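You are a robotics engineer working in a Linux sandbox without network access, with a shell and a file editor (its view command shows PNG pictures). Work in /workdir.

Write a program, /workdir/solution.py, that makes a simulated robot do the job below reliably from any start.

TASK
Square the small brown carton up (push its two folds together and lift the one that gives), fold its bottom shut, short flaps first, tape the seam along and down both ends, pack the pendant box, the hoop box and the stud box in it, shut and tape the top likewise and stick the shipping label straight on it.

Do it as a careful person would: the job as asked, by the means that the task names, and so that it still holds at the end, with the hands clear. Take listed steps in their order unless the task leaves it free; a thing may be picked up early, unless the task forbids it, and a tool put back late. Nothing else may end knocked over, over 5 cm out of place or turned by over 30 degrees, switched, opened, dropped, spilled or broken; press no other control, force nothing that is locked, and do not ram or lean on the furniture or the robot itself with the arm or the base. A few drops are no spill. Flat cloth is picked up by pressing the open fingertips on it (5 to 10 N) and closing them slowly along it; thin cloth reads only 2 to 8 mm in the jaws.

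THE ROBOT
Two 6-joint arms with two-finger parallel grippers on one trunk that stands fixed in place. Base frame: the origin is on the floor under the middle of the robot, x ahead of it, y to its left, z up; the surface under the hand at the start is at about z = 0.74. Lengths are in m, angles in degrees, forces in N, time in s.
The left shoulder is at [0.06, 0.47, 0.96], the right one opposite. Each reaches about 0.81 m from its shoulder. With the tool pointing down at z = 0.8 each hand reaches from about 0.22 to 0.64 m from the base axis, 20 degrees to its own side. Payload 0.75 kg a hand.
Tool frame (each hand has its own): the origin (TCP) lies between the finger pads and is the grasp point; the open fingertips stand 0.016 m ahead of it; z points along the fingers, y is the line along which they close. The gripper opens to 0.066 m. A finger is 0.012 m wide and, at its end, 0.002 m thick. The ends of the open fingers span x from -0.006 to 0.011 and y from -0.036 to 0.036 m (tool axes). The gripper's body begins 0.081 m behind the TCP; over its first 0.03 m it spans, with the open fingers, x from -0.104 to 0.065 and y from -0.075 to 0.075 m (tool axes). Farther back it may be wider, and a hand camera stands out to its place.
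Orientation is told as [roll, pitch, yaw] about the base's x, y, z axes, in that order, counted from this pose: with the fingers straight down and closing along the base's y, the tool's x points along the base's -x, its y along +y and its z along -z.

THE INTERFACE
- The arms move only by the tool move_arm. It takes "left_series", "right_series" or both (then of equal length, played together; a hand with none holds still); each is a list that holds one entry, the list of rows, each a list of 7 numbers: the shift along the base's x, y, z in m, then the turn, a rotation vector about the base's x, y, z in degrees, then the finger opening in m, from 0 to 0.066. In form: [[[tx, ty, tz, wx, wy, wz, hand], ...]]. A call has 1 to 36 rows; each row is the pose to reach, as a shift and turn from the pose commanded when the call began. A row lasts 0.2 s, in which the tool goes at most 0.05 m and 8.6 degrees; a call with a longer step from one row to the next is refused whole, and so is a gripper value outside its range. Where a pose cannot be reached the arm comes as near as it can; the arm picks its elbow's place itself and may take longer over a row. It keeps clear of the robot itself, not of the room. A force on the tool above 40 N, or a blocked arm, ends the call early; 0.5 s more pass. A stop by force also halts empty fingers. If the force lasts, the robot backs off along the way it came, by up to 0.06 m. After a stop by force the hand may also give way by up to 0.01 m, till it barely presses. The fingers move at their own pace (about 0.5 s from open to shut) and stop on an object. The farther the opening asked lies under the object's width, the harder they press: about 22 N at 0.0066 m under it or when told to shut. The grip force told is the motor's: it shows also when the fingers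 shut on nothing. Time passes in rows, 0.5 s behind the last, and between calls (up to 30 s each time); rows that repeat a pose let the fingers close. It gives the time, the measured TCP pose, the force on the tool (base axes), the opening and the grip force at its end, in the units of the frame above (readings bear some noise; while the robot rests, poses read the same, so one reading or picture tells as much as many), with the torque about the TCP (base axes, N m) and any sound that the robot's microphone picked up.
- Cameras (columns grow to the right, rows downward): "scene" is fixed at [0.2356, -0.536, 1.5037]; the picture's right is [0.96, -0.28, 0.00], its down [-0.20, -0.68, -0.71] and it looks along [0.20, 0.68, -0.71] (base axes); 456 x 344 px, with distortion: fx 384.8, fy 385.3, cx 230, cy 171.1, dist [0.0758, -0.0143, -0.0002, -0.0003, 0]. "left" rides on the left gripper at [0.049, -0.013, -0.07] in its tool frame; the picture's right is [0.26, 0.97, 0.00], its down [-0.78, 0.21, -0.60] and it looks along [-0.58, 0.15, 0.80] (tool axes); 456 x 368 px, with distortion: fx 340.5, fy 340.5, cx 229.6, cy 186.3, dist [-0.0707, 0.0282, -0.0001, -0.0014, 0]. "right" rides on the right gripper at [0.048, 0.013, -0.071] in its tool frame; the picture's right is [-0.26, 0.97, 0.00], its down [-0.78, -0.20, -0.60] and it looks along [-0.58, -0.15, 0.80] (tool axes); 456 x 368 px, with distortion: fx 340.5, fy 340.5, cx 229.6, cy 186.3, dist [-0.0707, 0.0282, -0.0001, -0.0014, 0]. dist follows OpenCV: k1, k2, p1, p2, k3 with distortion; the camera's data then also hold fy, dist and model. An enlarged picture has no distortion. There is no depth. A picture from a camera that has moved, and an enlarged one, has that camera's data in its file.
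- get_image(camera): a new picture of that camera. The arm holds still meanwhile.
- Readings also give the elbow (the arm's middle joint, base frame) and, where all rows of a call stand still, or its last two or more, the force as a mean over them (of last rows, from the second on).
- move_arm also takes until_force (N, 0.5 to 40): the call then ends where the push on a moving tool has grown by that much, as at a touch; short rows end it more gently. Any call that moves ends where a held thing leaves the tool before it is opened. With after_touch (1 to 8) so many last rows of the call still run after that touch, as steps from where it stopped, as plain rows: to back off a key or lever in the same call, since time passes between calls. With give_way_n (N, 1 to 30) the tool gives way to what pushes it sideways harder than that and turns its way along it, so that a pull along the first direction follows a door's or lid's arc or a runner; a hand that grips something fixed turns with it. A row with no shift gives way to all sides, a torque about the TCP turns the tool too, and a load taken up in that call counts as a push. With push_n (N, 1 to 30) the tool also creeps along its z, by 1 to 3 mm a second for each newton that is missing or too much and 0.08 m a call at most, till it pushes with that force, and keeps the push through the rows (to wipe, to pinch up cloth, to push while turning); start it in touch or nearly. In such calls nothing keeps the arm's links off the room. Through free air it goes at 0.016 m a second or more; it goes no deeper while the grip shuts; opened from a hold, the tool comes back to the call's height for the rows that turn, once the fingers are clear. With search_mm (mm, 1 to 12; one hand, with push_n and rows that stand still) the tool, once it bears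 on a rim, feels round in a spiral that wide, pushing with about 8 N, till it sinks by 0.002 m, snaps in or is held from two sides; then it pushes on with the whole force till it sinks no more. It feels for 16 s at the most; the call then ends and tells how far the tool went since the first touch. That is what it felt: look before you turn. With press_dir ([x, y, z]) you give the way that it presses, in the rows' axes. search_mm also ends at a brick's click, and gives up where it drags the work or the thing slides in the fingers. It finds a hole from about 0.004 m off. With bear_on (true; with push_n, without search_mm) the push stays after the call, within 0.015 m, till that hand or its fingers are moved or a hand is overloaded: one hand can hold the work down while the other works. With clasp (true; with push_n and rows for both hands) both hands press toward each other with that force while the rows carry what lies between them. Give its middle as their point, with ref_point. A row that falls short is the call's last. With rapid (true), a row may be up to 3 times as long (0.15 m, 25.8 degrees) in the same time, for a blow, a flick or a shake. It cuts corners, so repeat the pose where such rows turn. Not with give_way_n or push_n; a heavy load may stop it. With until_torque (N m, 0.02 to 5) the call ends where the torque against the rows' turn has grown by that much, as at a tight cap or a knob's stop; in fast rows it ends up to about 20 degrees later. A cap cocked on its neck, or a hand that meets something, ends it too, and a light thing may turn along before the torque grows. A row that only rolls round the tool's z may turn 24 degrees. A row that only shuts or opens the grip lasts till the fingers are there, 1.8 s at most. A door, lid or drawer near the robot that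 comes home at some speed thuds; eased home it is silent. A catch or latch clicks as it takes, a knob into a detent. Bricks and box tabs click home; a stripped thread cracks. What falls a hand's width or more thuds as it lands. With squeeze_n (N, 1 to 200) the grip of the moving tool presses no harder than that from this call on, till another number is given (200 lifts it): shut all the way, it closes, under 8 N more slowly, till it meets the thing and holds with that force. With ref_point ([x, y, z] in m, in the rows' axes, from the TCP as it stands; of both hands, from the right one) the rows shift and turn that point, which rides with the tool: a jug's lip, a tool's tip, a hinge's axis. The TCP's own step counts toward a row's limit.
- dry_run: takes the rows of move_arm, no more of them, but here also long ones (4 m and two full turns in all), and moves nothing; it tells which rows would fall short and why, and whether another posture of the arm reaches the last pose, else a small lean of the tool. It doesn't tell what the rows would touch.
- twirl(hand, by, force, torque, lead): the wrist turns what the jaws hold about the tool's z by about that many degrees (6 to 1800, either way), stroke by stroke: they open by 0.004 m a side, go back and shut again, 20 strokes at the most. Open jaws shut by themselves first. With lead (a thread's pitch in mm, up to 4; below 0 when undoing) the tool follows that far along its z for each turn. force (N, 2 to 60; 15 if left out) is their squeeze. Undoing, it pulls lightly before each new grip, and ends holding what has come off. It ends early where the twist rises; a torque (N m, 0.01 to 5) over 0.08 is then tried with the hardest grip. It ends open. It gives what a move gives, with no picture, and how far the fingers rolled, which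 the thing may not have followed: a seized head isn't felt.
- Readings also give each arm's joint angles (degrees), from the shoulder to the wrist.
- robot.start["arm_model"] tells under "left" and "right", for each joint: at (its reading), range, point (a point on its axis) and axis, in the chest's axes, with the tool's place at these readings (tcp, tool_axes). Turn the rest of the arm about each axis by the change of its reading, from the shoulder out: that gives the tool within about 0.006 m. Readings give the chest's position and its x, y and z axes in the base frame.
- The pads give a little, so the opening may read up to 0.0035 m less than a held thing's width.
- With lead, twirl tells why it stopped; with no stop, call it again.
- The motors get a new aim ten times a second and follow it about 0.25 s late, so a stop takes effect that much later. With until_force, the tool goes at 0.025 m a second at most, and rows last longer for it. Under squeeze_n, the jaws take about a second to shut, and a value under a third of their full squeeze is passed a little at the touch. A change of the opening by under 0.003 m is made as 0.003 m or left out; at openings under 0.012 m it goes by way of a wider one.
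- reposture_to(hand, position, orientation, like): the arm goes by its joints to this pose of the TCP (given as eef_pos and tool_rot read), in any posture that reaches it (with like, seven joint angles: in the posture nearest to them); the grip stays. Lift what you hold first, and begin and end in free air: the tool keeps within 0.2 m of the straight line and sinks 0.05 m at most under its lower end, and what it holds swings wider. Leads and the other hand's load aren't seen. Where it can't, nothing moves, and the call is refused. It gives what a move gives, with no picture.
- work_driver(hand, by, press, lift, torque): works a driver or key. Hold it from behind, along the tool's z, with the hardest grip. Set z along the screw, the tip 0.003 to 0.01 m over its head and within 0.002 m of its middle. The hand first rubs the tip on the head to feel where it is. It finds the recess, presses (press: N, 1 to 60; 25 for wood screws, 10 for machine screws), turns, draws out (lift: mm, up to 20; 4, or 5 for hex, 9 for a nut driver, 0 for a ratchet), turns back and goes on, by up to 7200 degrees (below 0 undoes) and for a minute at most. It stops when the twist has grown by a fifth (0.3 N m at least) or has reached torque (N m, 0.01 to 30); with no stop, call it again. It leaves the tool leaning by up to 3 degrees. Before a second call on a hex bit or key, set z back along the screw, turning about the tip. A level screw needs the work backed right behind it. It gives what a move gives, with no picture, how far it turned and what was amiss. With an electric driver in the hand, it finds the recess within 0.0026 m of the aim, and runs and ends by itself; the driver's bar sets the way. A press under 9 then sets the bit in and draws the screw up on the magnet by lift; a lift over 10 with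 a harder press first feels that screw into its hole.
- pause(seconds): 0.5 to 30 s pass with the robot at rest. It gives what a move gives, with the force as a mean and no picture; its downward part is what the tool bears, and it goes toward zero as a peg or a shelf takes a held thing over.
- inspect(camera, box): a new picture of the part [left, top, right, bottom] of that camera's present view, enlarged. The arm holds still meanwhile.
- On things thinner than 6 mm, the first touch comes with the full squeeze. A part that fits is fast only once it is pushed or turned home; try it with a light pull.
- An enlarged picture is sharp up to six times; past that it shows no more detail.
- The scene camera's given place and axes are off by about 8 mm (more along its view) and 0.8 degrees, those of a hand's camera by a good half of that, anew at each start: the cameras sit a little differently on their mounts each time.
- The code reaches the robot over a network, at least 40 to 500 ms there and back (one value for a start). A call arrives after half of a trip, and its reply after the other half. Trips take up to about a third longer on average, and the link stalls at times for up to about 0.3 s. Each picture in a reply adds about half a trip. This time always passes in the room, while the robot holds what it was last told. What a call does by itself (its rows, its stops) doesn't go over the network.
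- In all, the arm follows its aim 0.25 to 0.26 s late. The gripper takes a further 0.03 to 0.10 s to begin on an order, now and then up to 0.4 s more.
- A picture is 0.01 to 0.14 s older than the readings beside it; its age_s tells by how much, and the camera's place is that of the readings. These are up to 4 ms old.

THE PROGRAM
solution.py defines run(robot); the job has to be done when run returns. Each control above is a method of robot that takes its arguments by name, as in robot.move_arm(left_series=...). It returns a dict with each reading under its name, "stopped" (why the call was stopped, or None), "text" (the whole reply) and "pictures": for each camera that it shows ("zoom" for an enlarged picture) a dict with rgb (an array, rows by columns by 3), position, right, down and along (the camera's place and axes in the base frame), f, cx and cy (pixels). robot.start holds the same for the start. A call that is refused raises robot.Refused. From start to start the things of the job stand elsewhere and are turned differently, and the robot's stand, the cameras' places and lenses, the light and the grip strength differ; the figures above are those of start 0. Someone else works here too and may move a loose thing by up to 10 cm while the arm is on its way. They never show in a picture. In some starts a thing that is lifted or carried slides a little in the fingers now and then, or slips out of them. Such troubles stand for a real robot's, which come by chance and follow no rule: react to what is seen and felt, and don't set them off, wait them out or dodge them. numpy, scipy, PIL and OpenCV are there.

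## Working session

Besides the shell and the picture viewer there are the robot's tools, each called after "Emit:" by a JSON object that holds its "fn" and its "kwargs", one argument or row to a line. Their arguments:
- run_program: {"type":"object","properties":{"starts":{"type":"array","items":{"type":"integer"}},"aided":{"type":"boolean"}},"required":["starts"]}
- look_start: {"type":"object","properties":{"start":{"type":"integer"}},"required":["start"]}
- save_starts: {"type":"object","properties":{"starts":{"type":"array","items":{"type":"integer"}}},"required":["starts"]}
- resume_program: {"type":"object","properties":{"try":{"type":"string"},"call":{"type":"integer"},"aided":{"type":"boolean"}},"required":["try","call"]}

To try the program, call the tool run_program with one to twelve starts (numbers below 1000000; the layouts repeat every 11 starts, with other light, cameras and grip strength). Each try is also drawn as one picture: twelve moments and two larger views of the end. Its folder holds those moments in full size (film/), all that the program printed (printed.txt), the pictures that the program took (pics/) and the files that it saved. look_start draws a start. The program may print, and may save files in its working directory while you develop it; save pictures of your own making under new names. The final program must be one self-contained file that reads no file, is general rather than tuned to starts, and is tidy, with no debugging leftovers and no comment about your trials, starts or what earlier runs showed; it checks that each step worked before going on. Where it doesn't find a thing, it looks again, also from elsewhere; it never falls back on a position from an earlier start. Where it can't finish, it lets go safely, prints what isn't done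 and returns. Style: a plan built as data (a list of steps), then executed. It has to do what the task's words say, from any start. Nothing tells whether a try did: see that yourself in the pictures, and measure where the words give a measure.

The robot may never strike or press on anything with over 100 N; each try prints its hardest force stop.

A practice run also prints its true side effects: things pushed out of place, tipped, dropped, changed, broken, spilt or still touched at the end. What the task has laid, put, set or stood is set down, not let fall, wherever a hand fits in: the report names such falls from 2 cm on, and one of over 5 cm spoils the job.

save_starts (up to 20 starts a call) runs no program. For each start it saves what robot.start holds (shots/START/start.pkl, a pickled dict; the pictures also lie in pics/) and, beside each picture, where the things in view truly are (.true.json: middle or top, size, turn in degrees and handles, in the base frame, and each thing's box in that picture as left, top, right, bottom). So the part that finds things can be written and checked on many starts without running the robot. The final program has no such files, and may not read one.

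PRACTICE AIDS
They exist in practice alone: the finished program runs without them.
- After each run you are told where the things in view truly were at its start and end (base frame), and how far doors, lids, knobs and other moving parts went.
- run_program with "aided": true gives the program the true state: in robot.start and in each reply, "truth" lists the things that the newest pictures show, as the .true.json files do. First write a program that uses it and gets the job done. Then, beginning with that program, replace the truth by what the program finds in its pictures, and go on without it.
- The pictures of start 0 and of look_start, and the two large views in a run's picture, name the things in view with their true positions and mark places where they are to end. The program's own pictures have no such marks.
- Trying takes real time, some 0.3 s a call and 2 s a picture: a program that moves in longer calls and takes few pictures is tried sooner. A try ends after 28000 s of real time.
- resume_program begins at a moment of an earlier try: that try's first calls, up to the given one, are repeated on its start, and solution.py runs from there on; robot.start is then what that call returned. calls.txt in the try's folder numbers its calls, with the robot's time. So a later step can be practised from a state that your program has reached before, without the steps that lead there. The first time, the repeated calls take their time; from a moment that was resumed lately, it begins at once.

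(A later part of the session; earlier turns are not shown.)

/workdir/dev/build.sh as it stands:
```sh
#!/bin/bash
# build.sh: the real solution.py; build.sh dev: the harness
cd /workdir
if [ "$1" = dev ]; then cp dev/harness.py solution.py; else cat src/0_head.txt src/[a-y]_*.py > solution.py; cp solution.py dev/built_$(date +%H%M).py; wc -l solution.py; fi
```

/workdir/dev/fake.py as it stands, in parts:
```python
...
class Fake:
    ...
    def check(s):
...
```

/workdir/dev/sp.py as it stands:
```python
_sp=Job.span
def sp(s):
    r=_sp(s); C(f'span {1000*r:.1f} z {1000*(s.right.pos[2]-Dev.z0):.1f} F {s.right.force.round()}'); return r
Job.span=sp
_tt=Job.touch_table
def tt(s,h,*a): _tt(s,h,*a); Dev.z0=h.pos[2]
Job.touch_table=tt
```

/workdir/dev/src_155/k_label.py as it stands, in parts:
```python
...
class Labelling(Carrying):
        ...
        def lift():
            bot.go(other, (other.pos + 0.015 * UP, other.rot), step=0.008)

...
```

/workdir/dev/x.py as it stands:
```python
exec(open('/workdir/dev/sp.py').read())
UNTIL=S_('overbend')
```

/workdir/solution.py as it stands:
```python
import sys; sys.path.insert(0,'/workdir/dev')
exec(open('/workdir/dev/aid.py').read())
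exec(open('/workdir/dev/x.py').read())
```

```bash
cd /workdir && echo UNTIL=99 > dev/x.py && dev/build.sh && cp solution.py dev/solution_162.py
```

```text
2428 solution.py
```

Emit:
{"fn": "run_program", "kwargs": {
  "starts": [1071,1073,1076,1077,1078,1079]
}}

```text
start 1071: the program ran to its end; ended at 1552 s after 893 calls; force stops 0; side effects: none; picture: runs/162_start1071/film.png
truly, at the start (base frame, m): pendant box middle [0.44, 0.081, 0.757], turned 13.0 degrees; small brown carton inside top [0.391, 0.392, 0.818], turned -127.0 degrees; hoop box middle [0.287, -0.03, 0.757], turned 49.0 degrees; stud box middle [0.482, -0.109, 0.757], turned 145.0 degrees; shipping label middle [0.594, 0.053, 0.815], turned -101.0 degrees; small brown carton left bottom flap middle [0.374, 0.436, 0.748], turned to 0.0 degrees (shut 90.0, open 0.0); small brown carton front bottom flap middle [0.356, 0.418, 0.742], turned to 0.0 degrees (shut 90.0, open 0.0); small brown carton left wall middle [0.438, 0.388, 0.748], turned to 2.0 degrees (shut 90.0, open 0.0); small brown carton back bottom flap middle [0.266, 0.298, 0.751], turned to 0.0 degrees (shut 90.0, open 0.0); small brown carton left top flap middle [0.502, 0.341, 0.748], turned to 0.0 degrees (shut 90.0, open 0.0); small brown carton back wall middle [0.334, 0.248, 0.751], turned to 178.0 degrees (shut 90.0, open 0.0); small brown carton front top flap middle [0.49, 0.318, 0.742], turned to 0.0 degrees (shut 90.0, open 0.0); small brown carton right wall middle [0.318, 0.228, 0.744], turned to 2.0 degrees (shut 90.0, open 0.0); red tape gun middle [0.404, 0.604, 0.769], turned 10.0 degrees; small brown carton back top flap middle [0.401, 0.198, 0.751], turned to 0.0 degrees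 (shut 90.0, open 0.0); black fan pendant middle [0.505, -0.215, 0.77], turned -90.0 degrees
truly, at the end (base frame, m): small brown carton middle [0.479, -0.087, 0.787], turned -90.0 degrees; shipping label middle [0.365, -0.086, 0.835], turned 179.0 degrees; red tape gun middle [0.406, 0.599, 0.769], turned 4.0 degrees
truly, parts that move: small brown carton left bottom flap turns from 90 (shut) to 0 (open) degrees: 0 at the start, 0 to 97.6 on the way, 89.7 at the end; small brown carton front bottom flap turns from 90 (shut) to 0 (open) degrees: 0 at the start, 0 to 90.3 on the way, 90 at the end; small brown carton left wall turns from 90 (shut) to 0 (open) degrees: 2 at the start, 2 to 135 on the way, 89.6 at the end; small brown carton back bottom flap turns from 90 (shut) to 0 (open) degrees: 0 at the start, -0.3 to 90.3 on the way, 90 at the end; small brown carton left top flap turns from 90 (shut) to 0 (open) degrees: 0 at the start, 0 to 94.6 on the way, 89.9 at the end; small brown carton back wall turns from 90 (shut) to 0 (open) degrees: 178 at the start, 45 to 178 on the way, 90.4 at the end; small brown carton front top flap turns from 90 (shut) to 0 (open) degrees: 0 at the start, -0.5 to 90.3 on the way, 90.1 at the end; small brown carton right wall turns from 90 (shut) to 0 (open) degrees: 2 at the start, 2 to 135 on the way, 89.6 at the end

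start 1073: the program ran to its end; ended at 1240 s after 859 calls; force stops 0; side effects: none; picture: runs/162_start1073/film.png
truly, at the start (base frame, m): small brown carton middle [0.503, 0.249, 0.742], turned -84.0 degrees; pendant box middle [0.326, -0.148, 0.757], turned -89.0 degrees; small brown carton inside top [0.464, 0.245, 0.818], turned -84.0 degrees; hoop box middle [0.521, -0.03, 0.757], turned 5.0 degrees; stud box middle [0.41, -0.189, 0.757], turned -104.0 degrees; shipping label middle [0.622, -0.084, 0.815], turned -106.0 degrees; small brown carton left bottom flap middle [0.421, 0.266, 0.748], turned to 0.0 degrees (shut 90.0, open 0.0); small brown carton front bottom flap middle [0.42, 0.24, 0.742], turned to 0.0 degrees (shut 90.0, open 0.0); small brown carton left wall middle [0.501, 0.274, 0.748], turned to 2.0 degrees (shut 90.0, open 0.0); small brown carton back bottom flap middle [0.434, 0.091, 0.751], turned to 0.0 degrees (shut 90.0, open 0.0); small brown carton left top flap middle [0.58, 0.281, 0.748], turned to 0.0 degrees (shut 90.0, open 0.0); small brown carton back wall middle [0.518, 0.099, 0.751], turned to 178.0 degrees (shut 90.0, open 0.0); small brown carton right bottom flap middle [0.441, 0.067, 0.744], turned to -0.0 degrees (shut 90.0, open 0.0); small brown carton front top flap middle [0.587, 0.257, 0.742], turned to 0.0 degrees (shut 90.0, open 0.0); small brown carton back top flap middle [0.601, 0.107, 0.751], turned to 0.0 degrees (shut 90.0, open 0.0); red tape gun middle [0.454, 0.504, 0.769], turned 10.0 degrees
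truly, at the end (base frame, m): shipping label middle [0.36, 0.131, 0.835], turned -11.0 degrees; red tape gun middle [0.467, 0.504, 0.769], turned 15.0 degrees; small brown carton left wall middle [0.419, 0.223, 0.787], turned to 89.3 degrees (shut 90.0, open 0.0); small brown carton left top flap middle [0.413, 0.185, 0.829], turned to 89.9 degrees (shut 90.0, open 0.0); small brown carton back top flap middle [0.363, 0.129, 0.833], turned to 90.2 degrees (shut 90.0, open 0.0); small brown carton back wall middle [0.325, 0.135, 0.787], turned to 90.7 degrees (shut 90.0, open 0.0); small brown carton front top flap middle [0.439, 0.116, 0.833], turned to 90.1 degrees (shut 90.0, open 0.0)
truly, parts that move: small brown carton left bottom flap turns from 90 (shut) to 0 (open) degrees: 0 at the start, 0 to 97.3 on the way, 89.7 at the end; small brown carton front bottom flap turns from 90 (shut) to 0 (open) degrees: 0 at the start, -0.2 to 90.3 on the way, 90 at the end; small brown carton left wall turns from 90 (shut) to 0 (open) degrees: 2 at the start, 2 to 135 on the way, 89.3 at the end; small brown carton back bottom flap turns from 90 (shut) to 0 (open) degrees: 0 at the start, -0.4 to 90.3 on the way, 90 at the end; small brown carton left top flap turns from 90 (shut) to 0 (open) degrees: 0 at the start, 0 to 95.7 on the way, 89.9 at the end; small brown carton back wall turns from 90 (shut) to 0 (open) degrees: 178 at the start, 45 to 178 on the way, 90.7 at the end; small brown carton right bottom flap turns from 90 (shut) to 0 (open) degrees: -0 at the start, -0 to 97.3 on the way, 89.7 at the end; small brown carton front top flap turns from 90 (shut) to 0 (open) degrees: 0 at the start, -1.5 to 90.3 on the way, 90.1 at the end

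start 1076: the program ran to its end; ended at 1309 s after 911 calls; force stops 0; side effects: none; picture: runs/162_start1076/film.png
truly, at the start (base frame, m): pendant box middle [0.392, 0.043, 0.757], turned -158.0 degrees; small brown carton inside top [0.349, 0.346, 0.819], turned -92.0 degrees; hoop box middle [0.362, -0.093, 0.757], turned 152.0 degrees; stud box middle [0.539, -0.011, 0.757], turned 48.0 degrees; shipping label middle [0.658, 0.084, 0.815], turned -90.0 degrees; small brown carton left wall middle [0.389, 0.37, 0.748], turned to 2.0 degrees (shut 90.0, open 0.0); small brown carton left bottom flap middle [0.31, 0.372, 0.748], turned to 0.0 degrees (shut 90.0, open 0.0); small brown carton front bottom flap middle [0.305, 0.347, 0.742], turned to -0.0 degrees (shut 90.0, open 0.0); small brown carton left top flap middle [0.469, 0.368, 0.748], turned to 0.0 degrees (shut 90.0, open 0.0); small brown carton front top flap middle [0.473, 0.342, 0.742], turned to -0.0 degrees (shut 90.0, open 0.0); small brown carton back wall middle [0.385, 0.195, 0.751], turned to 178.0 degrees (shut 90.0, open 0.0); small brown carton back bottom flap middle [0.301, 0.197, 0.751], turned to 0.0 degrees (shut 90.0, open 0.0); small brown carton back top flap middle [0.469, 0.193, 0.751], turned to 0.0 degrees (shut 90.0, open 0.0); small brown carton right wall middle [0.384, 0.169, 0.744], turned to 2.0 degrees (shut 90.0, open 0.0); small brown carton right bottom flap middle [0.304, 0.172, 0.744], turned to -0.0 degrees (shut 90.0, open 0.0); small brown carton right top flap middle [0.464, 0.168, 0.744], turned to -0.0 degrees (shut 90.0, open 0.0)
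truly, at the end (base frame, m): small brown carton middle [0.405, -0.063, 0.787], turned -91.0 degrees; shipping label middle [0.289, -0.063, 0.835], turned 178.0 degrees; red tape gun middle [0.464, 0.595, 0.769], turned 4.0 degrees
truly, parts that move: small brown carton left wall turns from 90 (shut) to 0 (open) degrees: 2 at the start, 2 to 135 on the way, 89.6 at the end; small brown carton left bottom flap turns from 90 (shut) to 0 (open) degrees: 0 at the start, 0 to 93.8 on the way, 89.7 at the end; small brown carton front bottom flap turns from 90 (shut) to 0 (open) degrees: -0 at the start, -0 to 90.3 on the way, 90 at the end; small brown carton left top flap turns from 90 (shut) to 0 (open) degrees: 0 at the start, 0 to 95.3 on the way, 89.9 at the end; small brown carton front top flap turns from 90 (shut) to 0 (open) degrees: -0 at the start, -1.6 to 90.3 on the way, 90.1 at the end; small brown carton back wall turns from 90 (shut) to 0 (open) degrees: 178 at the start, 45 to 178 on the way, 90.4 at the end; small brown carton back bottom flap turns from 90 (shut) to 0 (open) degrees: 0 at the start, 0 to 90.3 on the way, 90 at the end; small brown carton back top flap turns from 90 (shut) to 0 (open) degrees: 0 at the start, -0.6 to 90.3 on the way, 90.2 at the end
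overbend: the carton has sprung back
take_gun: stopped in row 8 (left hand): the held thing left the tool; the commanded pose is now the measured one

start 1077: the program ran to its end; ended at 1485 s after 863 calls; force stops 0; side effects: none; picture: runs/162_start1077/film.png
truly, at the start (base frame, m): pendant box middle [0.347, 0.066, 0.757], turned 19.0 degrees; small brown carton inside top [0.286, 0.181, 0.819], turned 8.0 degrees; hoop box middle [0.242, -0.111, 0.757], turned -96.0 degrees; stud box middle [0.395, -0.042, 0.757], turned -25.0 degrees; shipping label middle [0.57, -0.018, 0.815], turned -106.0 degrees; small brown carton back wall middle [0.428, 0.241, 0.751], turned to 178.0 degrees (shut 90.0, open 0.0); small brown carton back bottom flap middle [0.44, 0.158, 0.751], turned to 0.0 degrees (shut 90.0, open 0.0); small brown carton left wall middle [0.255, 0.216, 0.748], turned to 2.0 degrees (shut 90.0, open 0.0); small brown carton back top flap middle [0.416, 0.324, 0.751], turned to 0.0 degrees (shut 90.0, open 0.0); small brown carton front bottom flap middle [0.292, 0.137, 0.742], turned to -0.0 degrees (shut 90.0, open 0.0); small brown carton left bottom flap middle [0.266, 0.137, 0.748], turned to 0.0 degrees (shut 90.0, open 0.0); small brown carton front top flap middle [0.268, 0.303, 0.742], turned to -0.0 degrees (shut 90.0, open 0.0); small brown carton left top flap middle [0.244, 0.295, 0.748], turned to 0.0 degrees (shut 90.0, open 0.0); label feeder middle [0.607, -0.029, 0.777], turned -106.0 degrees; copper fan pendant middle [0.527, -0.315, 0.77], turned -90.0 degrees; leaflet middle [0.687, 0.31, 0.873], turned -95.0 degrees
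truly, at the end (base frame, m): small brown carton middle [0.449, -0.153, 0.787], turned -91.0 degrees; shipping label middle [0.335, -0.15, 0.835], turned 178.0 degrees; red tape gun middle [0.358, 0.505, 0.769], turned 16.0 degrees; hook bar middle [0.447, -0.52, 0.748], turned -90.0 degrees
truly, parts that move: small brown carton back wall turns from 90 (shut) to 0 (open) degrees: 178 at the start, 45 to 178 on the way, 90.2 at the end; small brown carton back bottom flap turns from 90 (shut) to 0 (open) degrees: 0 at the start, 0 to 90.3 on the way, 90 at the end; small brown carton left wall turns from 90 (shut) to 0 (open) degrees: 2 at the start, 2 to 135 on the way, 89.8 at the end; small brown carton back top flap turns from 90 (shut) to 0 (open) degrees: 0 at the start, -0.4 to 90.3 on the way, 90.2 at the end; small brown carton front bottom flap turns from 90 (shut) to 0 (open) degrees: -0 at the start, -0 to 90.3 on the way, 90 at the end; small brown carton left bottom flap turns from 90 (shut) to 0 (open) degrees: 0 at the start, 0 to 97.5 on the way, 89.7 at the end; small brown carton front top flap turns from 90 (shut) to 0 (open) degrees: -0 at the start, -0.4 to 90.3 on the way, 90.1 at the end; small brown carton left top flap turns from 90 (shut) to 0 (open) degrees: 0 at the start, 0 to 95.9 on the way, 89.9 at the end

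start 1078: the program ran to its end; ended at 1236 s after 840 calls; force stops 0; side effects: none; picture: runs/162_start1078/film.png
truly, at the start (base frame, m): pendant box middle [0.341, -0.163, 0.757], turned 95.0 degrees; small brown carton inside top [0.482, 0.287, 0.818], turned -123.0 degrees; hoop box middle [0.337, -0.034, 0.757], turned -151.0 degrees; stud box middle [0.439, -0.151, 0.757], turned 72.0 degrees; shipping label middle [0.536, -0.062, 0.815], turned -85.0 degrees; small brown carton back bottom flap middle [0.364, 0.185, 0.751], turned to 0.0 degrees (shut 90.0, open 0.0); small brown carton back wall middle [0.434, 0.14, 0.751], turned to 178.0 degrees (shut 90.0, open 0.0); small brown carton front bottom flap middle [0.445, 0.311, 0.742], turned to 0.0 degrees (shut 90.0, open 0.0); small brown carton right wall middle [0.421, 0.119, 0.744], turned to 2.0 degrees (shut 90.0, open 0.0); small brown carton left bottom flap middle [0.462, 0.33, 0.748], turned to 0.0 degrees (shut 90.0, open 0.0); label feeder middle [0.574, -0.058, 0.777], turned -85.0 degrees; small brown carton left wall middle [0.529, 0.287, 0.748], turned to 2.0 degrees (shut 90.0, open 0.0); small brown carton right top flap middle [0.488, 0.075, 0.744], turned to -0.0 degrees (shut 90.0, open 0.0); small brown carton back top flap middle [0.505, 0.095, 0.751], turned to 0.0 degrees (shut 90.0, open 0.0); black fan pendant middle [0.555, -0.315, 0.77], turned -90.0 degrees; small brown carton front top flap middle [0.586, 0.221, 0.742], turned to 0.0 degrees (shut 90.0, open 0.0)
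truly, at the end (base frame, m): shipping label middle [0.352, 0.13, 0.835], turned -10.0 degrees; red tape gun middle [0.463, 0.51, 0.769], turned 16.0 degrees; small brown carton left wall middle [0.412, 0.222, 0.787], turned to 89.6 degrees (shut 90.0, open 0.0); small brown carton left top flap middle [0.405, 0.184, 0.829], turned to 90.0 degrees (shut 90.0, open 0.0); small brown carton back top flap middle [0.356, 0.128, 0.833], turned to 90.3 degrees (shut 90.0, open 0.0); small brown carton back wall middle [0.318, 0.135, 0.787], turned to 90.4 degrees (shut 90.0, open 0.0); small brown carton front top flap middle [0.432, 0.115, 0.833], turned to 90.2 degrees (shut 90.0, open 0.0)
truly, parts that move: small brown carton back bottom flap turns from 90 (shut) to 0 (open) degrees: 0 at the start, 0 to 90.3 on the way, 90 at the end; small brown carton back wall turns from 90 (shut) to 0 (open) degrees: 178 at the start, 45 to 178 on the way, 90.4 at the end; small brown carton front bottom flap turns from 90 (shut) to 0 (open) degrees: 0 at the start, -1 to 90.3 on the way, 90 at the end; small brown carton right wall turns from 90 (shut) to 0 (open) degrees: 2 at the start, 2 to 135 on the way, 89.6 at the end; small brown carton left bottom flap turns from 90 (shut) to 0 (open) degrees: 0 at the start, 0 to 96.1 on the way, 89.7 at the end; small brown carton left wall turns from 90 (shut) to 0 (open) degrees: 2 at the start, 2 to 135 on the way, 89.6 at the end; small brown carton right top flap turns from 90 (shut) to 0 (open) degrees: -0 at the start, -0 to 96.6 on the way, 90 at the end; small brown carton back top flap turns from 90 (shut) to 0 (open) degrees: 0 at the start, -1.4 to 90.3 on the way, 90.3 at the end

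start 1079: the program ran to its end; ended at 1451 s after 883 calls; force stops 0; side effects: none; picture: runs/162_start1079/film.png
truly, at the start (base frame, m): pendant box middle [0.272, -0.022, 0.757], turned 99.0 degrees; small brown carton inside top [0.376, 0.25, 0.818], turned -82.0 degrees; hoop box middle [0.381, -0.129, 0.757], turned -95.0 degrees; stud box middle [0.269, -0.157, 0.757], turned 151.0 degrees; shipping label middle [0.536, -0.104, 0.815], turned -77.0 degrees; small brown carton left wall middle [0.412, 0.28, 0.748], turned to 2.0 degrees (shut 90.0, open 0.0); small brown carton left bottom flap middle [0.332, 0.269, 0.748], turned to 0.0 degrees (shut 90.0, open 0.0); small brown carton front bottom flap middle [0.332, 0.243, 0.742], turned to 0.0 degrees (shut 90.0, open 0.0); small brown carton left top flap middle [0.491, 0.292, 0.748], turned to 0.0 degrees (shut 90.0, open 0.0); small brown carton front top flap middle [0.498, 0.268, 0.742], turned to 0.0 degrees (shut 90.0, open 0.0); label feeder middle [0.573, -0.095, 0.777], turned -77.0 degrees; small brown carton back wall middle [0.437, 0.107, 0.751], turned to 178.0 degrees (shut 90.0, open 0.0); small brown carton back bottom flap middle [0.354, 0.095, 0.751], turned to 0.0 degrees (shut 90.0, open 0.0); black fan pendant middle [0.505, -0.315, 0.77], turned -90.0 degrees; small brown carton back top flap middle [0.52, 0.12, 0.751], turned to 0.0 degrees (shut 90.0, open 0.0); small brown carton right bottom flap middle [0.362, 0.071, 0.744], turned to -0.0 degrees (shut 90.0, open 0.0)
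truly, at the end (base frame, m): small brown carton middle [0.463, 0.1, 0.787], turned -102.0 degrees; shipping label middle [0.35, 0.12, 0.835], turned -12.0 degrees; red tape gun middle [0.411, 0.501, 0.769], turned 17.0 degrees; small brown carton left wall middle [0.409, 0.215, 0.787], turned to 89.7 degrees (shut 90.0, open 0.0); small brown carton left top flap middle [0.401, 0.177, 0.829], turned to 89.9 degrees (shut 90.0, open 0.0); small brown carton back top flap middle [0.35, 0.123, 0.833], turned to 90.2 degrees (shut 90.0, open 0.0); small brown carton back wall middle [0.313, 0.13, 0.787], turned to 90.3 degrees (shut 90.0, open 0.0); hook bar middle [0.497, -0.52, 0.748], turned -90.0 degrees; small brown carton front top flap middle [0.426, 0.107, 0.833], turned to 90.2 degrees (shut 90.0, open 0.0)
truly, parts that move: small brown carton left wall turns from 90 (shut) to 0 (open) degrees: 2 at the start, 2 to 135 on the way, 89.7 at the end; small brown carton left bottom flap turns from 90 (shut) to 0 (open) degrees: 0 at the start, 0 to 95.8 on the way, 89.7 at the end; small brown carton front bottom flap turns from 90 (shut) to 0 (open) degrees: 0 at the start, -0.5 to 90.3 on the way, 90 at the end; small brown carton left top flap turns from 90 (shut) to 0 (open) degrees: 0 at the start, 0 to 94.7 on the way, 89.9 at the end; small brown carton front top flap turns from 90 (shut) to 0 (open) degrees: 0 at the start, -0.8 to 90.3 on the way, 90.2 at the end; small brown carton back wall turns from 90 (shut) to 0 (open) degrees: 178 at the start, 45 to 178 on the way, 90.3 at the end; small brown carton back bottom flap turns from 90 (shut) to 0 (open) degrees: 0 at the start, -0.9 to 90.3 on the way, 90 at the end; small brown carton back top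 flap turns from 90 (shut) to 0 (open) degrees: 0 at the start, -0.5 to 90.3 on the way, 90.2 at the end
overbend: the carton has sprung back
```

```bash
cd /workdir && for s in 1076 1079; do python3 - $s <<'E'
import sys,glob
s=sys.argv[1]
L=[l.split() for l in open(f'runs/162_start{s}/calls.txt')]
print(s,' '.join(f"{l[0]}{l[3][0]}{float(l[1])-float(p[1]):.0f}" for p,l in zip(L,L[1:]) if l[0].isdigit() and p[0].isdigit() and 150<int(l[0])<330 and (l[3][0] in 'ig' or float(l[1])-float(p[1])>2.6)))
print(' '.join(f.split('/')[-1][:-4] for f in sorted(glob.glob(f'runs/162_start{s}/pics/*.png')) if 170<int(f.split('/')[-1].split('_')[0])<360))
E
done
```

```text
1076 151i0 152g0 153r4 154i0 155g0 159m3 163i0 164g0 165r4 166i0 167g0 171m3 175i0 176g0 204m3 205m3 208i0 209g0 210m12 225m3 227m5 230m4 231m4 233i0 234m6 240i0 241m6 247i0 254m7 259i0 264i0 272i0 273g0 274g0 278m5 288i0 289g0 290g0 298m4 301i0 302g0 309m4 310i0 311g0 317i0 318g0 329m3
178_zoom 179_left 182_zoom 183_left 191_zoom 192_left 195_zoom 196_left 204_zoom 205_left 240_zoom 241_right 268_zoom 275_zoom 283_zoom 296_zoom 301_zoom 310_zoom 311_left 312_right 327_zoom 328_left 329_right 340_zoom 341_right 350_zoom 351_right 357_zoom 358_right
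1079 175m3 176m3 179i0 180g0 181m13 193m3 195m5 198m4 199m4 201i0 202m7 208i0 209m9 211i0 212g0 213r10 214i0 215g0 216r10 218i0 219g0 220r13 221i0 222g0 223r10 226m3 230i0 231g0 232r12 233i0 234g0 235r10 242i0 243g0 244m11 269m3 271m5 274m4 275m4 277i0 278m7 283r3 286i0 287r6 293m7 298i0 303i0 312i0 313g0 314g0 318m5 328i0 329g0
174_zoom 175_left 210_zoom 211_right 235_zoom 242_zoom 246_zoom 247_left 249_zoom 250_left 254_zoom 255_left 257_zoom 258_left 267_zoom 268_left 271_zoom 272_left 280_zoom 281_left 318_zoom 327_zoom 340_zoom 345_zoom 355_zoom 356_left 357_right
```

```bash
cd /workdir && cmp solution.py dev/solution_162.py && echo same && python3 dev/judge.py '162_*' && ls runs | tail -8
```

```text
same
160_start1071
161_start1071
162_start1071
162_start1073
162_start1076
162_start1077
162_start1078
162_start1079
```

```bash
cd /workdir && cat src/g_erect.py
```

```text
# ---------------------------------------------------------------- squaring the carton up

NEAR_SPOT, FAR_SPOT = 0.03 * X, 0.2 * X     # where the flat carton is pressed to slide it, and to swing it round
TWIST = 2.4                                 # the fingertips turn it by so many radians for each metre that it slides
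FOLD_LEVELS = 0.007, 0.0085, 0.0055         # heights at which the fingertips try to meet the right fold between its two layers


class Erecting(Bench):
    lifts = 0       # how often the fold has been tried

    @property
    def squared(self):
        return self.blank.values[3] > 72

    def slide_route(self, spot, start, goal):
        """Places (x, y and yaw) by way of which a spot of the flat carton slides, so that it passes the other things.
        The carton tends to trail behind that spot."""
        outline = np.array([(x, y, 0) for x in np.linspace(-0.104, 0.254, 10) for y in np.linspace(-0.122, 0.122, 7)]) - spot
        lever = spot[0] - HALF_WIDE
        blocks = [block for name, block in self.bot.blocks.items() if name not in ('table', 'stand', 'carton')]

        def score(corners):
            path, legs = np.linspace(corners[:-1], corners[1:], 6)[1:].reshape(-1, 3), np.diff(corners, axis=0)
            points = np.array([at_height(place, TABLE) + outline @ spin(place[2]).T for place in path])
            room = np.min([block.distance(points) for block in blocks], (0, 2))
            yaws = corners[1:, 2] - legs[:, 2] / 2
            trailing = (legs[:, 1] * cos(yaws) - legs[:, 0] * sin(yaws)) * lever / (lever ** 2 + 0.113 ** 2)
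            amiss = np.r_[0.012 - room, self.edge + 0.06 - points[..., 0].mean(1), 0.275 - path[:, 0],
                          norm(path[:, :2] - self.left.shoulder[:2]) - 0.58,
                          abs(np.radians(legs[:, 2]) - trailing) / TWIST - norm(legs[:, :2])]
            return -amiss.clip(0).sum() - norm(legs * [1, 1, 0.002]).sum() / 20

        chance, best = np.random.default_rng(0), np.linspace(start, goal, 5)
        result = score(best)
        for _ in range(1200):
            trial = best.copy()
            trial[chance.integers(1, 4)] += chance.normal(0, 1, 3) * [0.03, 0.03, 8] * chance.choice([0.2, 1, 2])
            result, best = max((result, best), (score(trial), trial), key=lambda pair: pair[0])
        return best[1:]

    def slide_blank(self):
        """Draws the flat carton to where both hands reach its folds."""
        blank = self.blank
        place = np.array([min(np.clip(self.edge + 0.115, 0.31, 0.35), self.label.tip[0] - 0.135), 0.01, -90])
        for slack in (1, 1, 1.2, 1.4, 1.6, 2):
            askew = wrap(blank.values[2] - place[2])
            spot = NEAR_SPOT if abs(askew) < 50 else FAR_SPOT
            start = np.r_[(blank.centre + blank.axes @ spot)[:2], place[2] + askew]
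            if self.squared or np.all(abs(start - place) < slack * np.array([0.012, 0.02, 5])):
                return
            self.drag(blank, [self.left], spot, TABLE + 0.01, self.slide_route(spot, start, place) - start)
            self.peer(self.left, blank.centre + 0.05 * blank.axes[:, 0])
            self.find(blank)
        raise Failed('the flat carton does not slide into place')

    def touch_table(self, hand, tip, axes):
        poses = [by_tip(at_height(tip, TABLE + z), axes, 0) for z in (0.08, 0.03, 0.014)]
        self.bot.travel(hand, poses, ['table', 'carton'])
        self.bot.fly(hand, poses[1])
        self.bot.go(hand, poses[2], step=0.008)
        if not self.bot.touch(hand, -UP, 0.036):
            raise Failed(f'the {hand.side} hand does not feel the table')

    def feel(self, hand, direction, height):
        """Steps along at one height till the hand is held back."""
        for _ in range(14):
            self.bot.shift(hand, 0.005 * direction + 0.7 * (height - hand.pos[2]) * UP)
            if -hand.lag @ direction > 0.005:
                return
        raise Failed('the folds of the carton are not where they were seen')

    def span(self):
        """How far the fingertips of the two hands are apart."""
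        return norm(np.subtract(*[hand.pos + TIP * hand.rot[:, 2] for hand in self.hands]))

    def lift_fold(self):
        """Pushes the folds together and lifts the right one, which gives; the two folds then come nearer to each other."""
        bot, left, right, blank = self.bot, self.left, self.right, self.blank
        yaw, u = blank.values[2], blank.axes[:, 0]
        if self.squared:
            return
        self.touch_table(left, blank.centre - 0.12 * u, tilt(yaw, 19, 180))
        if blank.values[3] > 14:
            return
        self.touch_table(right, blank.centre + 0.27 * u, tilt(yaw + 180, 15))
        height = right.pos[2] + FOLD_LEVELS[self.lifts % len(FOLD_LEVELS)]
        self.lifts += 1
        bot.go(right, (at_height(right.p, height),))
        self.feel(right, -u, height)
        hinge, flat = right.pos + TIP * right.R[:, 2] - 0.015 * u - arc(2, u, 2 * HALF_WIDE), self.span()

        def at(rise):
            ease = np.clip((rise - 35) / 30, 0, 1) * (0.009 * u - 0.003 * UP)
            return by_tip(hinge + arc(rise, u, 2 * HALF_WIDE) + ease, tilt(yaw + 180, 15 + rise / 4))

        bot.go(right, *map(at, (10, 20, 30, 40)), step=0.01)
        if self.span() > flat - 0.007:
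            bot.go(right, *map(at, (30, 20, 10, 4)), (at(4)[0] + 0.04 * u,), step=0.02)
            raise Failed('the fold of the carton does not give')
        bot.go(right, *map(at, (50, 60, 70, 77)), step=0.01)
        bot.go(right, *map(at, range(70, 29, -10)), step=0.02)
        bot.fly(right, (right.p + 0.07 * u + 0.02 * UP,))
        blank.values = np.r_[blank.values[:2] - 0.015 * u[:2], yaw, 30]
        self.find(blank, ())
        if blank.values[3] < 14:
            raise Failed('the fold of the carton has not risen')

    def overbend(self):
        """Takes the raised fold between the spread fingers and bends it well past square, since it springs back."""
        bot, left, right, blank = self.bot, self.left, self.right, self.blank
        yaw, u = blank.values[2], blank.axes[:, 0]

        def at(rise, up=0.0, lean=20.0):
            axes = tilt(yaw + 180, lean, 90)
            front = axes[:, 1] * -np.sign(axes[:, 1] @ u)
            return by_tip(hinge + arc(rise, u, 2 * HALF_WIDE) + up * UP - OPEN / 2 * front, axes, OPEN)

        if self.squared:
            return
        hinge, first = blank.hinge - 0.03 * u + 0.006 * UP, max(18, blank.values[3] - 16)
        start = at(first)
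        above = start[0] + 0.03 * u + 0.07 * UP, *start[1:]
        if norm(right.p - above[0]) > 0.15:
            bot.travel(right, [above, start, at(90), at(143)], ['carton', 'table'])
        bot.fly(right, above, (start[0] + 0.04 * UP,))
        bot.go(right, start, step=0.012)
        self.feel(right, -u, start[0][2])
        hinge = hinge + right.p - start[0]
        bot.go(right, *[at(max(rise, first), 0.002) for rise in range(26, 51, 8)], step=0.01)
        heel = left.p + left.R @ [-0.006, 0, TIP]
        leaning = [tilt(yaw, lean, 180) for lean in (25, 31, 37)]
        bot.go(left, *[by_tip(heel + 0.006 * axes[:, 0], axes) for axes in leaning], swing=3)
        bot.go(right, at(60, 0.001), at(70, -0.002, 18), at(80, -0.006, 15), at(87, -0.011, 12), *[at(92, -0.015, 12)] * 8,
               step=0.01)
        bot.shift(left, 0.012 * UP - 0.02 * u, step=0.01)
        bot.fly(left, (left.p - 0.1 * u + 0.04 * UP,), (left.p - 0.15 * u + 0.15 * UP,))
        bot.go(right, *[at(rise, np.interp(rise, [100, 125], [-0.014, 0]), np.interp(rise, [90, 110, 143], [12, 10, 22]))
                        for rise in (100, 110, 120, 130, 137, 143)], step=0.01)
        bot.go(right, *[at(rise, 0.004, 16) for rise in range(132, 91, -10)], step=0.01)
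        bot.fly(right, (right.p + 0.04 * u + 0.06 * UP,), (right.p + 0.2 * u + 0.08 * UP,))
        blank.values = np.r_[blank.values[:3], 86]
        self.note(blank)
        self.find(blank)
        if not self.squared:
            raise Failed('the carton has sprung back')

    def see_blank(self):
        self.park()
        self.find(self.blank)
```

View /workdir/pics/m.png

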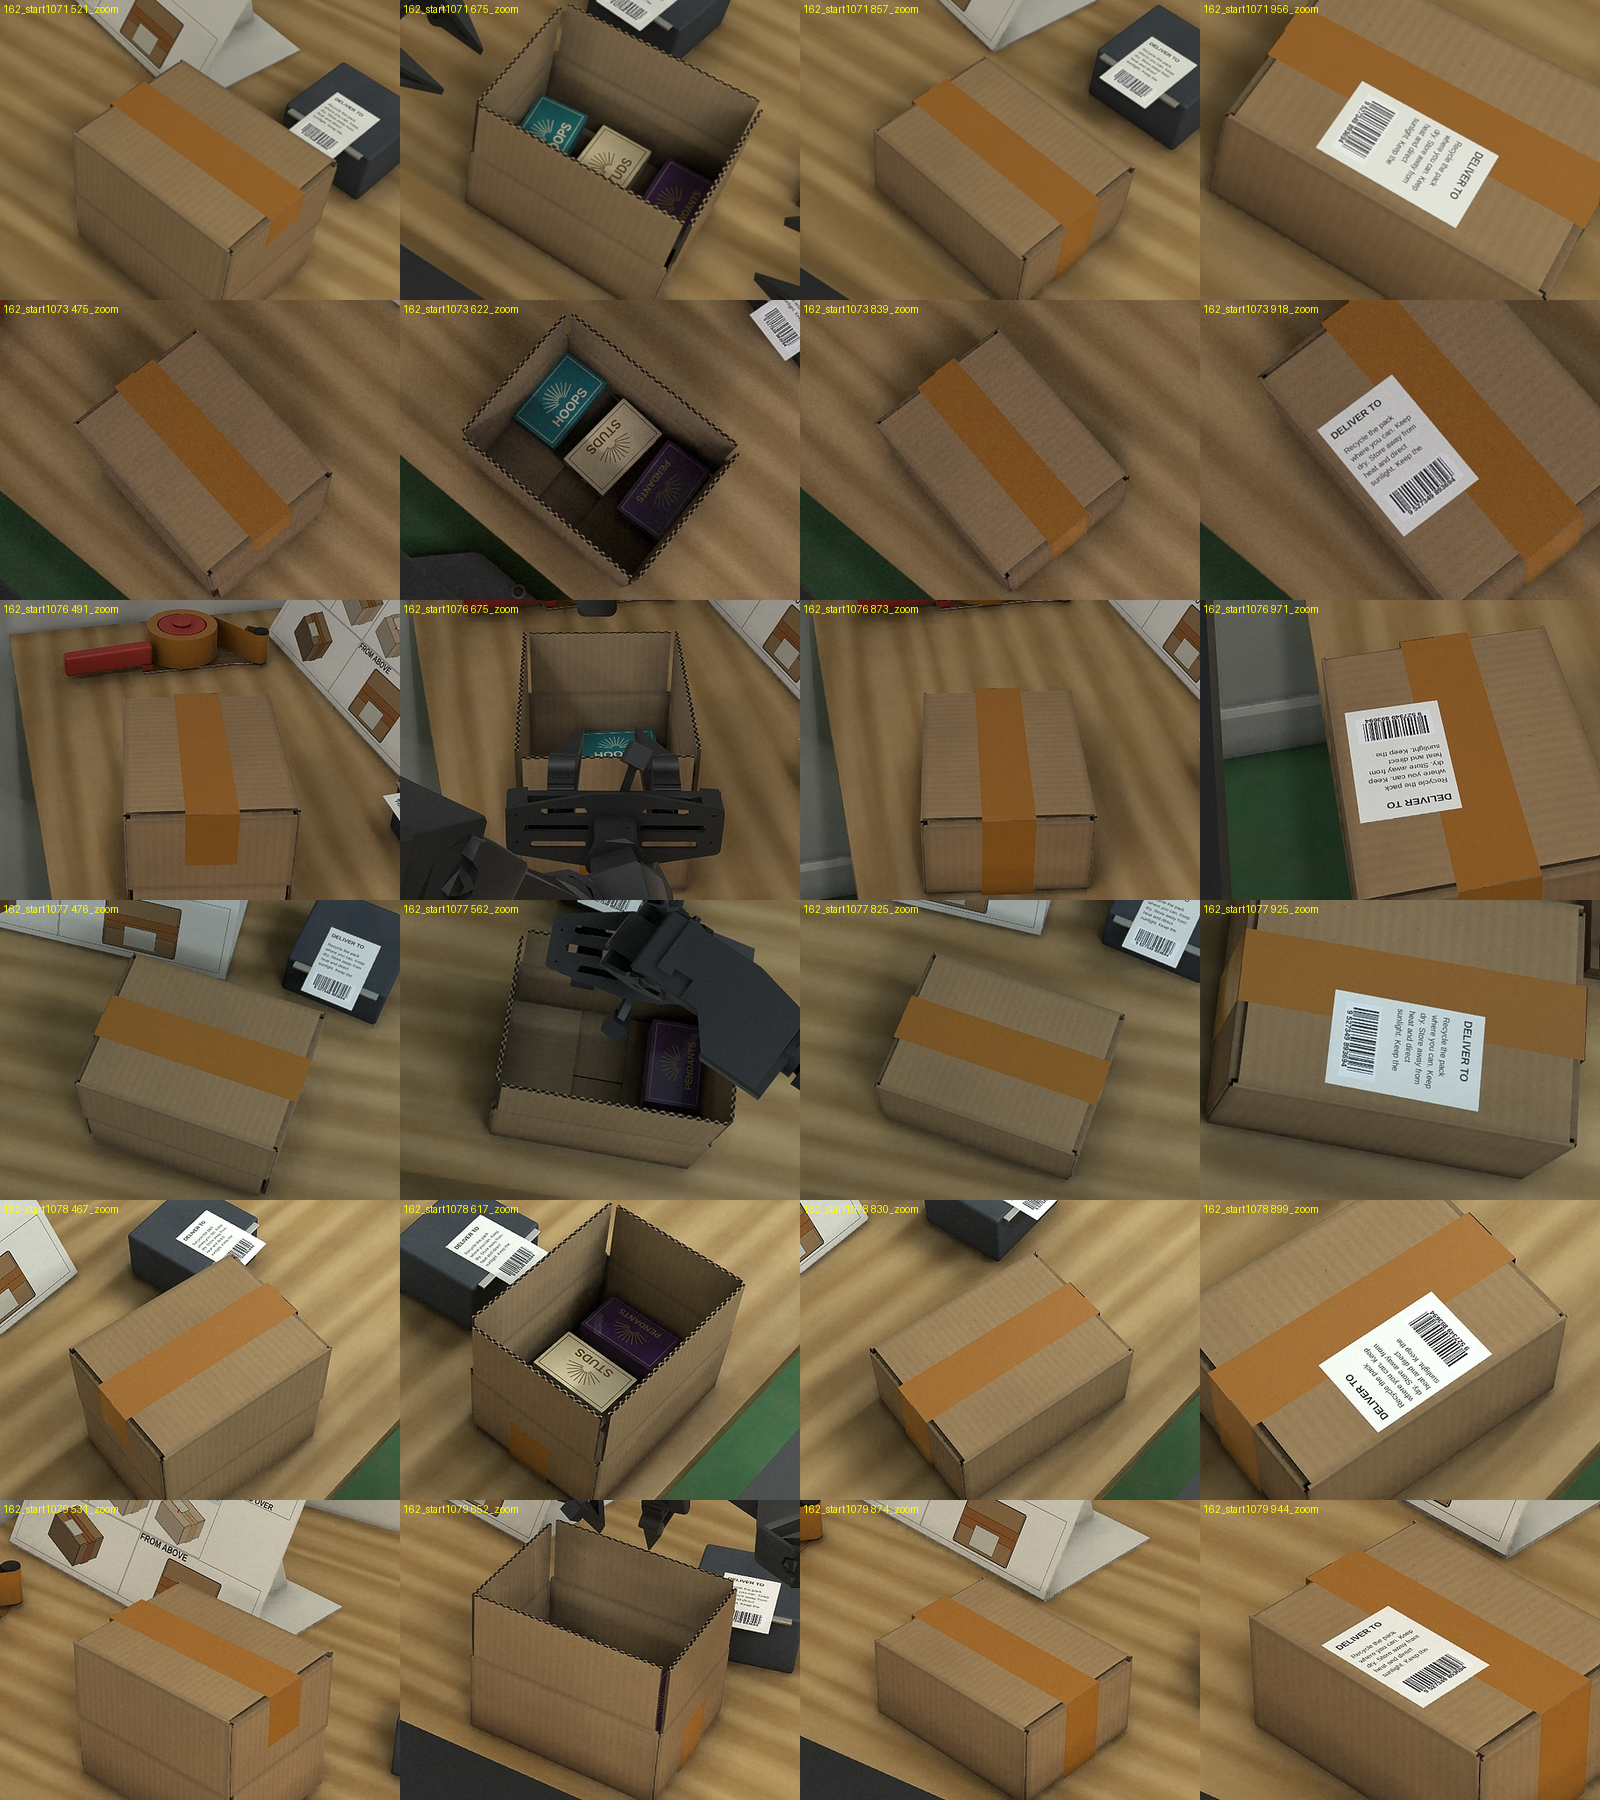

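```bash
cd /workdir && for s in 1076 1079; do echo == $s; cat runs/162_start$s/printed.txt; ls runs/162_start$s/pics | grep png | head -60 | tr '\n' ' '; echo; done; cat dev/mont.py; cat dev/judge.py
```

```text
== 1076
overbend: the carton has sprung back
take_gun: stopped in row 8 (left hand): the held thing left the tool; the commanded pose is now the measured one
000_left.png 000_right.png 000_scene.png 001_scene.png 008_zoom.png 009_zoom.png 010_zoom.png 011_zoom.png 015_left.png 018_left.png 020_left.png 027_left.png 036_left.png 039_left.png 042_left.png 045_left.png 050_left.png 052_left.png 059_right.png 063_right.png 065_right.png 071_right.png 080_right.png 084_right.png 086_right.png 089_right.png 094_right.png 096_right.png 105_zoom.png 106_right.png 120_right.png 124_zoom.png 125_right.png 139_right.png 142_zoom.png 143_right.png 163_right.png 166_zoom.png 168_zoom.png 169_left.png 178_zoom.png 179_left.png 182_zoom.png 183_left.png 191_zoom.png 192_left.png 195_zoom.png 196_left.png 204_zoom.png 205_left.png 240_zoom.png 241_right.png 268_zoom.png 275_zoom.png 283_zoom.png 296_zoom.png 301_zoom.png 310_zoom.png 311_left.png 312_right.png 
== 1079
overbend: the carton has sprung back
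000_left.png 000_right.png 000_scene.png 001_scene.png 009_zoom.png 010_zoom.png 011_zoom.png 012_zoom.png 016_left.png 020_left.png 022_left.png 028_left.png 037_left.png 041_left.png 043_left.png 047_left.png 052_left.png 054_left.png 060_right.png 064_right.png 066_right.png 073_right.png 082_right.png 085_right.png 088_right.png 091_right.png 096_right.png 099_right.png 107_zoom.png 108_right.png 122_right.png 125_zoom.png 126_right.png 139_zoom.png 140_right.png 142_zoom.png 143_right.png 157_zoom.png 158_right.png 161_zoom.png 164_zoom.png 165_left.png 174_zoom.png 175_left.png 210_zoom.png 211_right.png 235_zoom.png 242_zoom.png 246_zoom.png 247_left.png 249_zoom.png 250_left.png 254_zoom.png 255_left.png 257_zoom.png 258_left.png 267_zoom.png 268_left.png 271_zoom.png 272_left.png 
import sys,glob
from PIL import Image, ImageDraw
def mont(fs,cols=3,out='/workdir/pics/m.png',scale=1.0):
    ims=[Image.open(f).convert('RGB') for f in fs]
    W=int(max(i.width for i in ims)*scale);H=int(max(i.height for i in ims)*scale)
    cols=min(cols,len(ims))
    im=Image.new('RGB',(W*cols,H*((len(ims)+cols-1)//cols)))
    for k,(f,i) in enumerate(zip(fs,ims)):
        i=i.resize((int(i.width*scale),int(i.height*scale)),Image.LANCZOS)
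        ImageDraw.Draw(i).text((3,3),f.split('/')[-1][:-4],fill=(255,255,0))
        im.paste(i,((k%cols)*W,(k//cols)*H))
    im.save(out)
if __name__=='__main__':
    mont(sys.argv[3:],int(sys.argv[1]),scale=float(sys.argv[2]))
"""one row a try: the bottom after taping, the packed carton, the top after taping, the label"""
import sys,glob,json,numpy as np
from PIL import Image, ImageDraw
rows=[]
for d in sorted(sum([glob.glob('runs/'+a) for a in sys.argv[1:]],[])):
    Z=[]
    for f in sorted(glob.glob(d+'/pics/*_zoom.json'),key=lambda f:int(f.split('/')[-1].split('_')[0])):
        p=json.load(open(f)); w,h=Image.open(f[:-4]+'png').size
        r=np.array(p['along'])+np.array(p['right'])*(w/2-p['cx'])/p['f']+np.array(p['down'])*(h/2-p['cy'])/p['f']
        t=np.array(p['position'])+r*(0.81-p['position'][2])/r[2]
        Z.append((f[:-4]+'png','g' if t[1]>0.36 else 'b' if t[1]<-0.24 else 'c'))
    Z=Z[4:]; k=''.join(z[1] for z in Z)
    before=[i for i in range(len(k)-1) if k[i:i+2]=='cg']
    last_box=k.rfind('b') if k.rfind('b')>len(k)/3 else before[-2]-8
    first=[i for i in before if i<last_box]; pick=[first[-1] if first else 0,last_box+1,before[-1],len(k)-1]
    rows.append((d,[Z[min(i,len(Z)-1)][0] for i in pick]))
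W,H=400,300; im=Image.new('RGB',(4*W,H*len(rows)))
for j,(d,fs) in enumerate(rows):
    for i,f in enumerate(fs):
        x=Image.open(f).convert('RGB').resize((W,H),Image.LANCZOS); ImageDraw.Draw(x).text((3,3),d[5:]+' '+f.split('/')[-1][:-4],fill=(255,255,0)); im.paste(x,(i*W,j*H))
im.save('pics/m.png')
```

```bash
cd /workdir && A=runs/162_start1076/pics; B=runs/162_start1079/pics; python3 dev/mont.py 4 0.8 $A/204_zoom.png $A/240_zoom.png $A/241_right.png $A/268_zoom.png $A/275_zoom.png $A/283_zoom.png $A/296_zoom.png $A/301_zoom.png $B/174_zoom.png $B/210_zoom.png $B/211_right.png $B/235_zoom.png $B/242_zoom.png $B/246_zoom.png $B/271_zoom.png $B/318_zoom.png; python3 -c "
from PIL import Image; print(Image.open('pics/m.png').size)"
```

```text
(1456, 1176)
```

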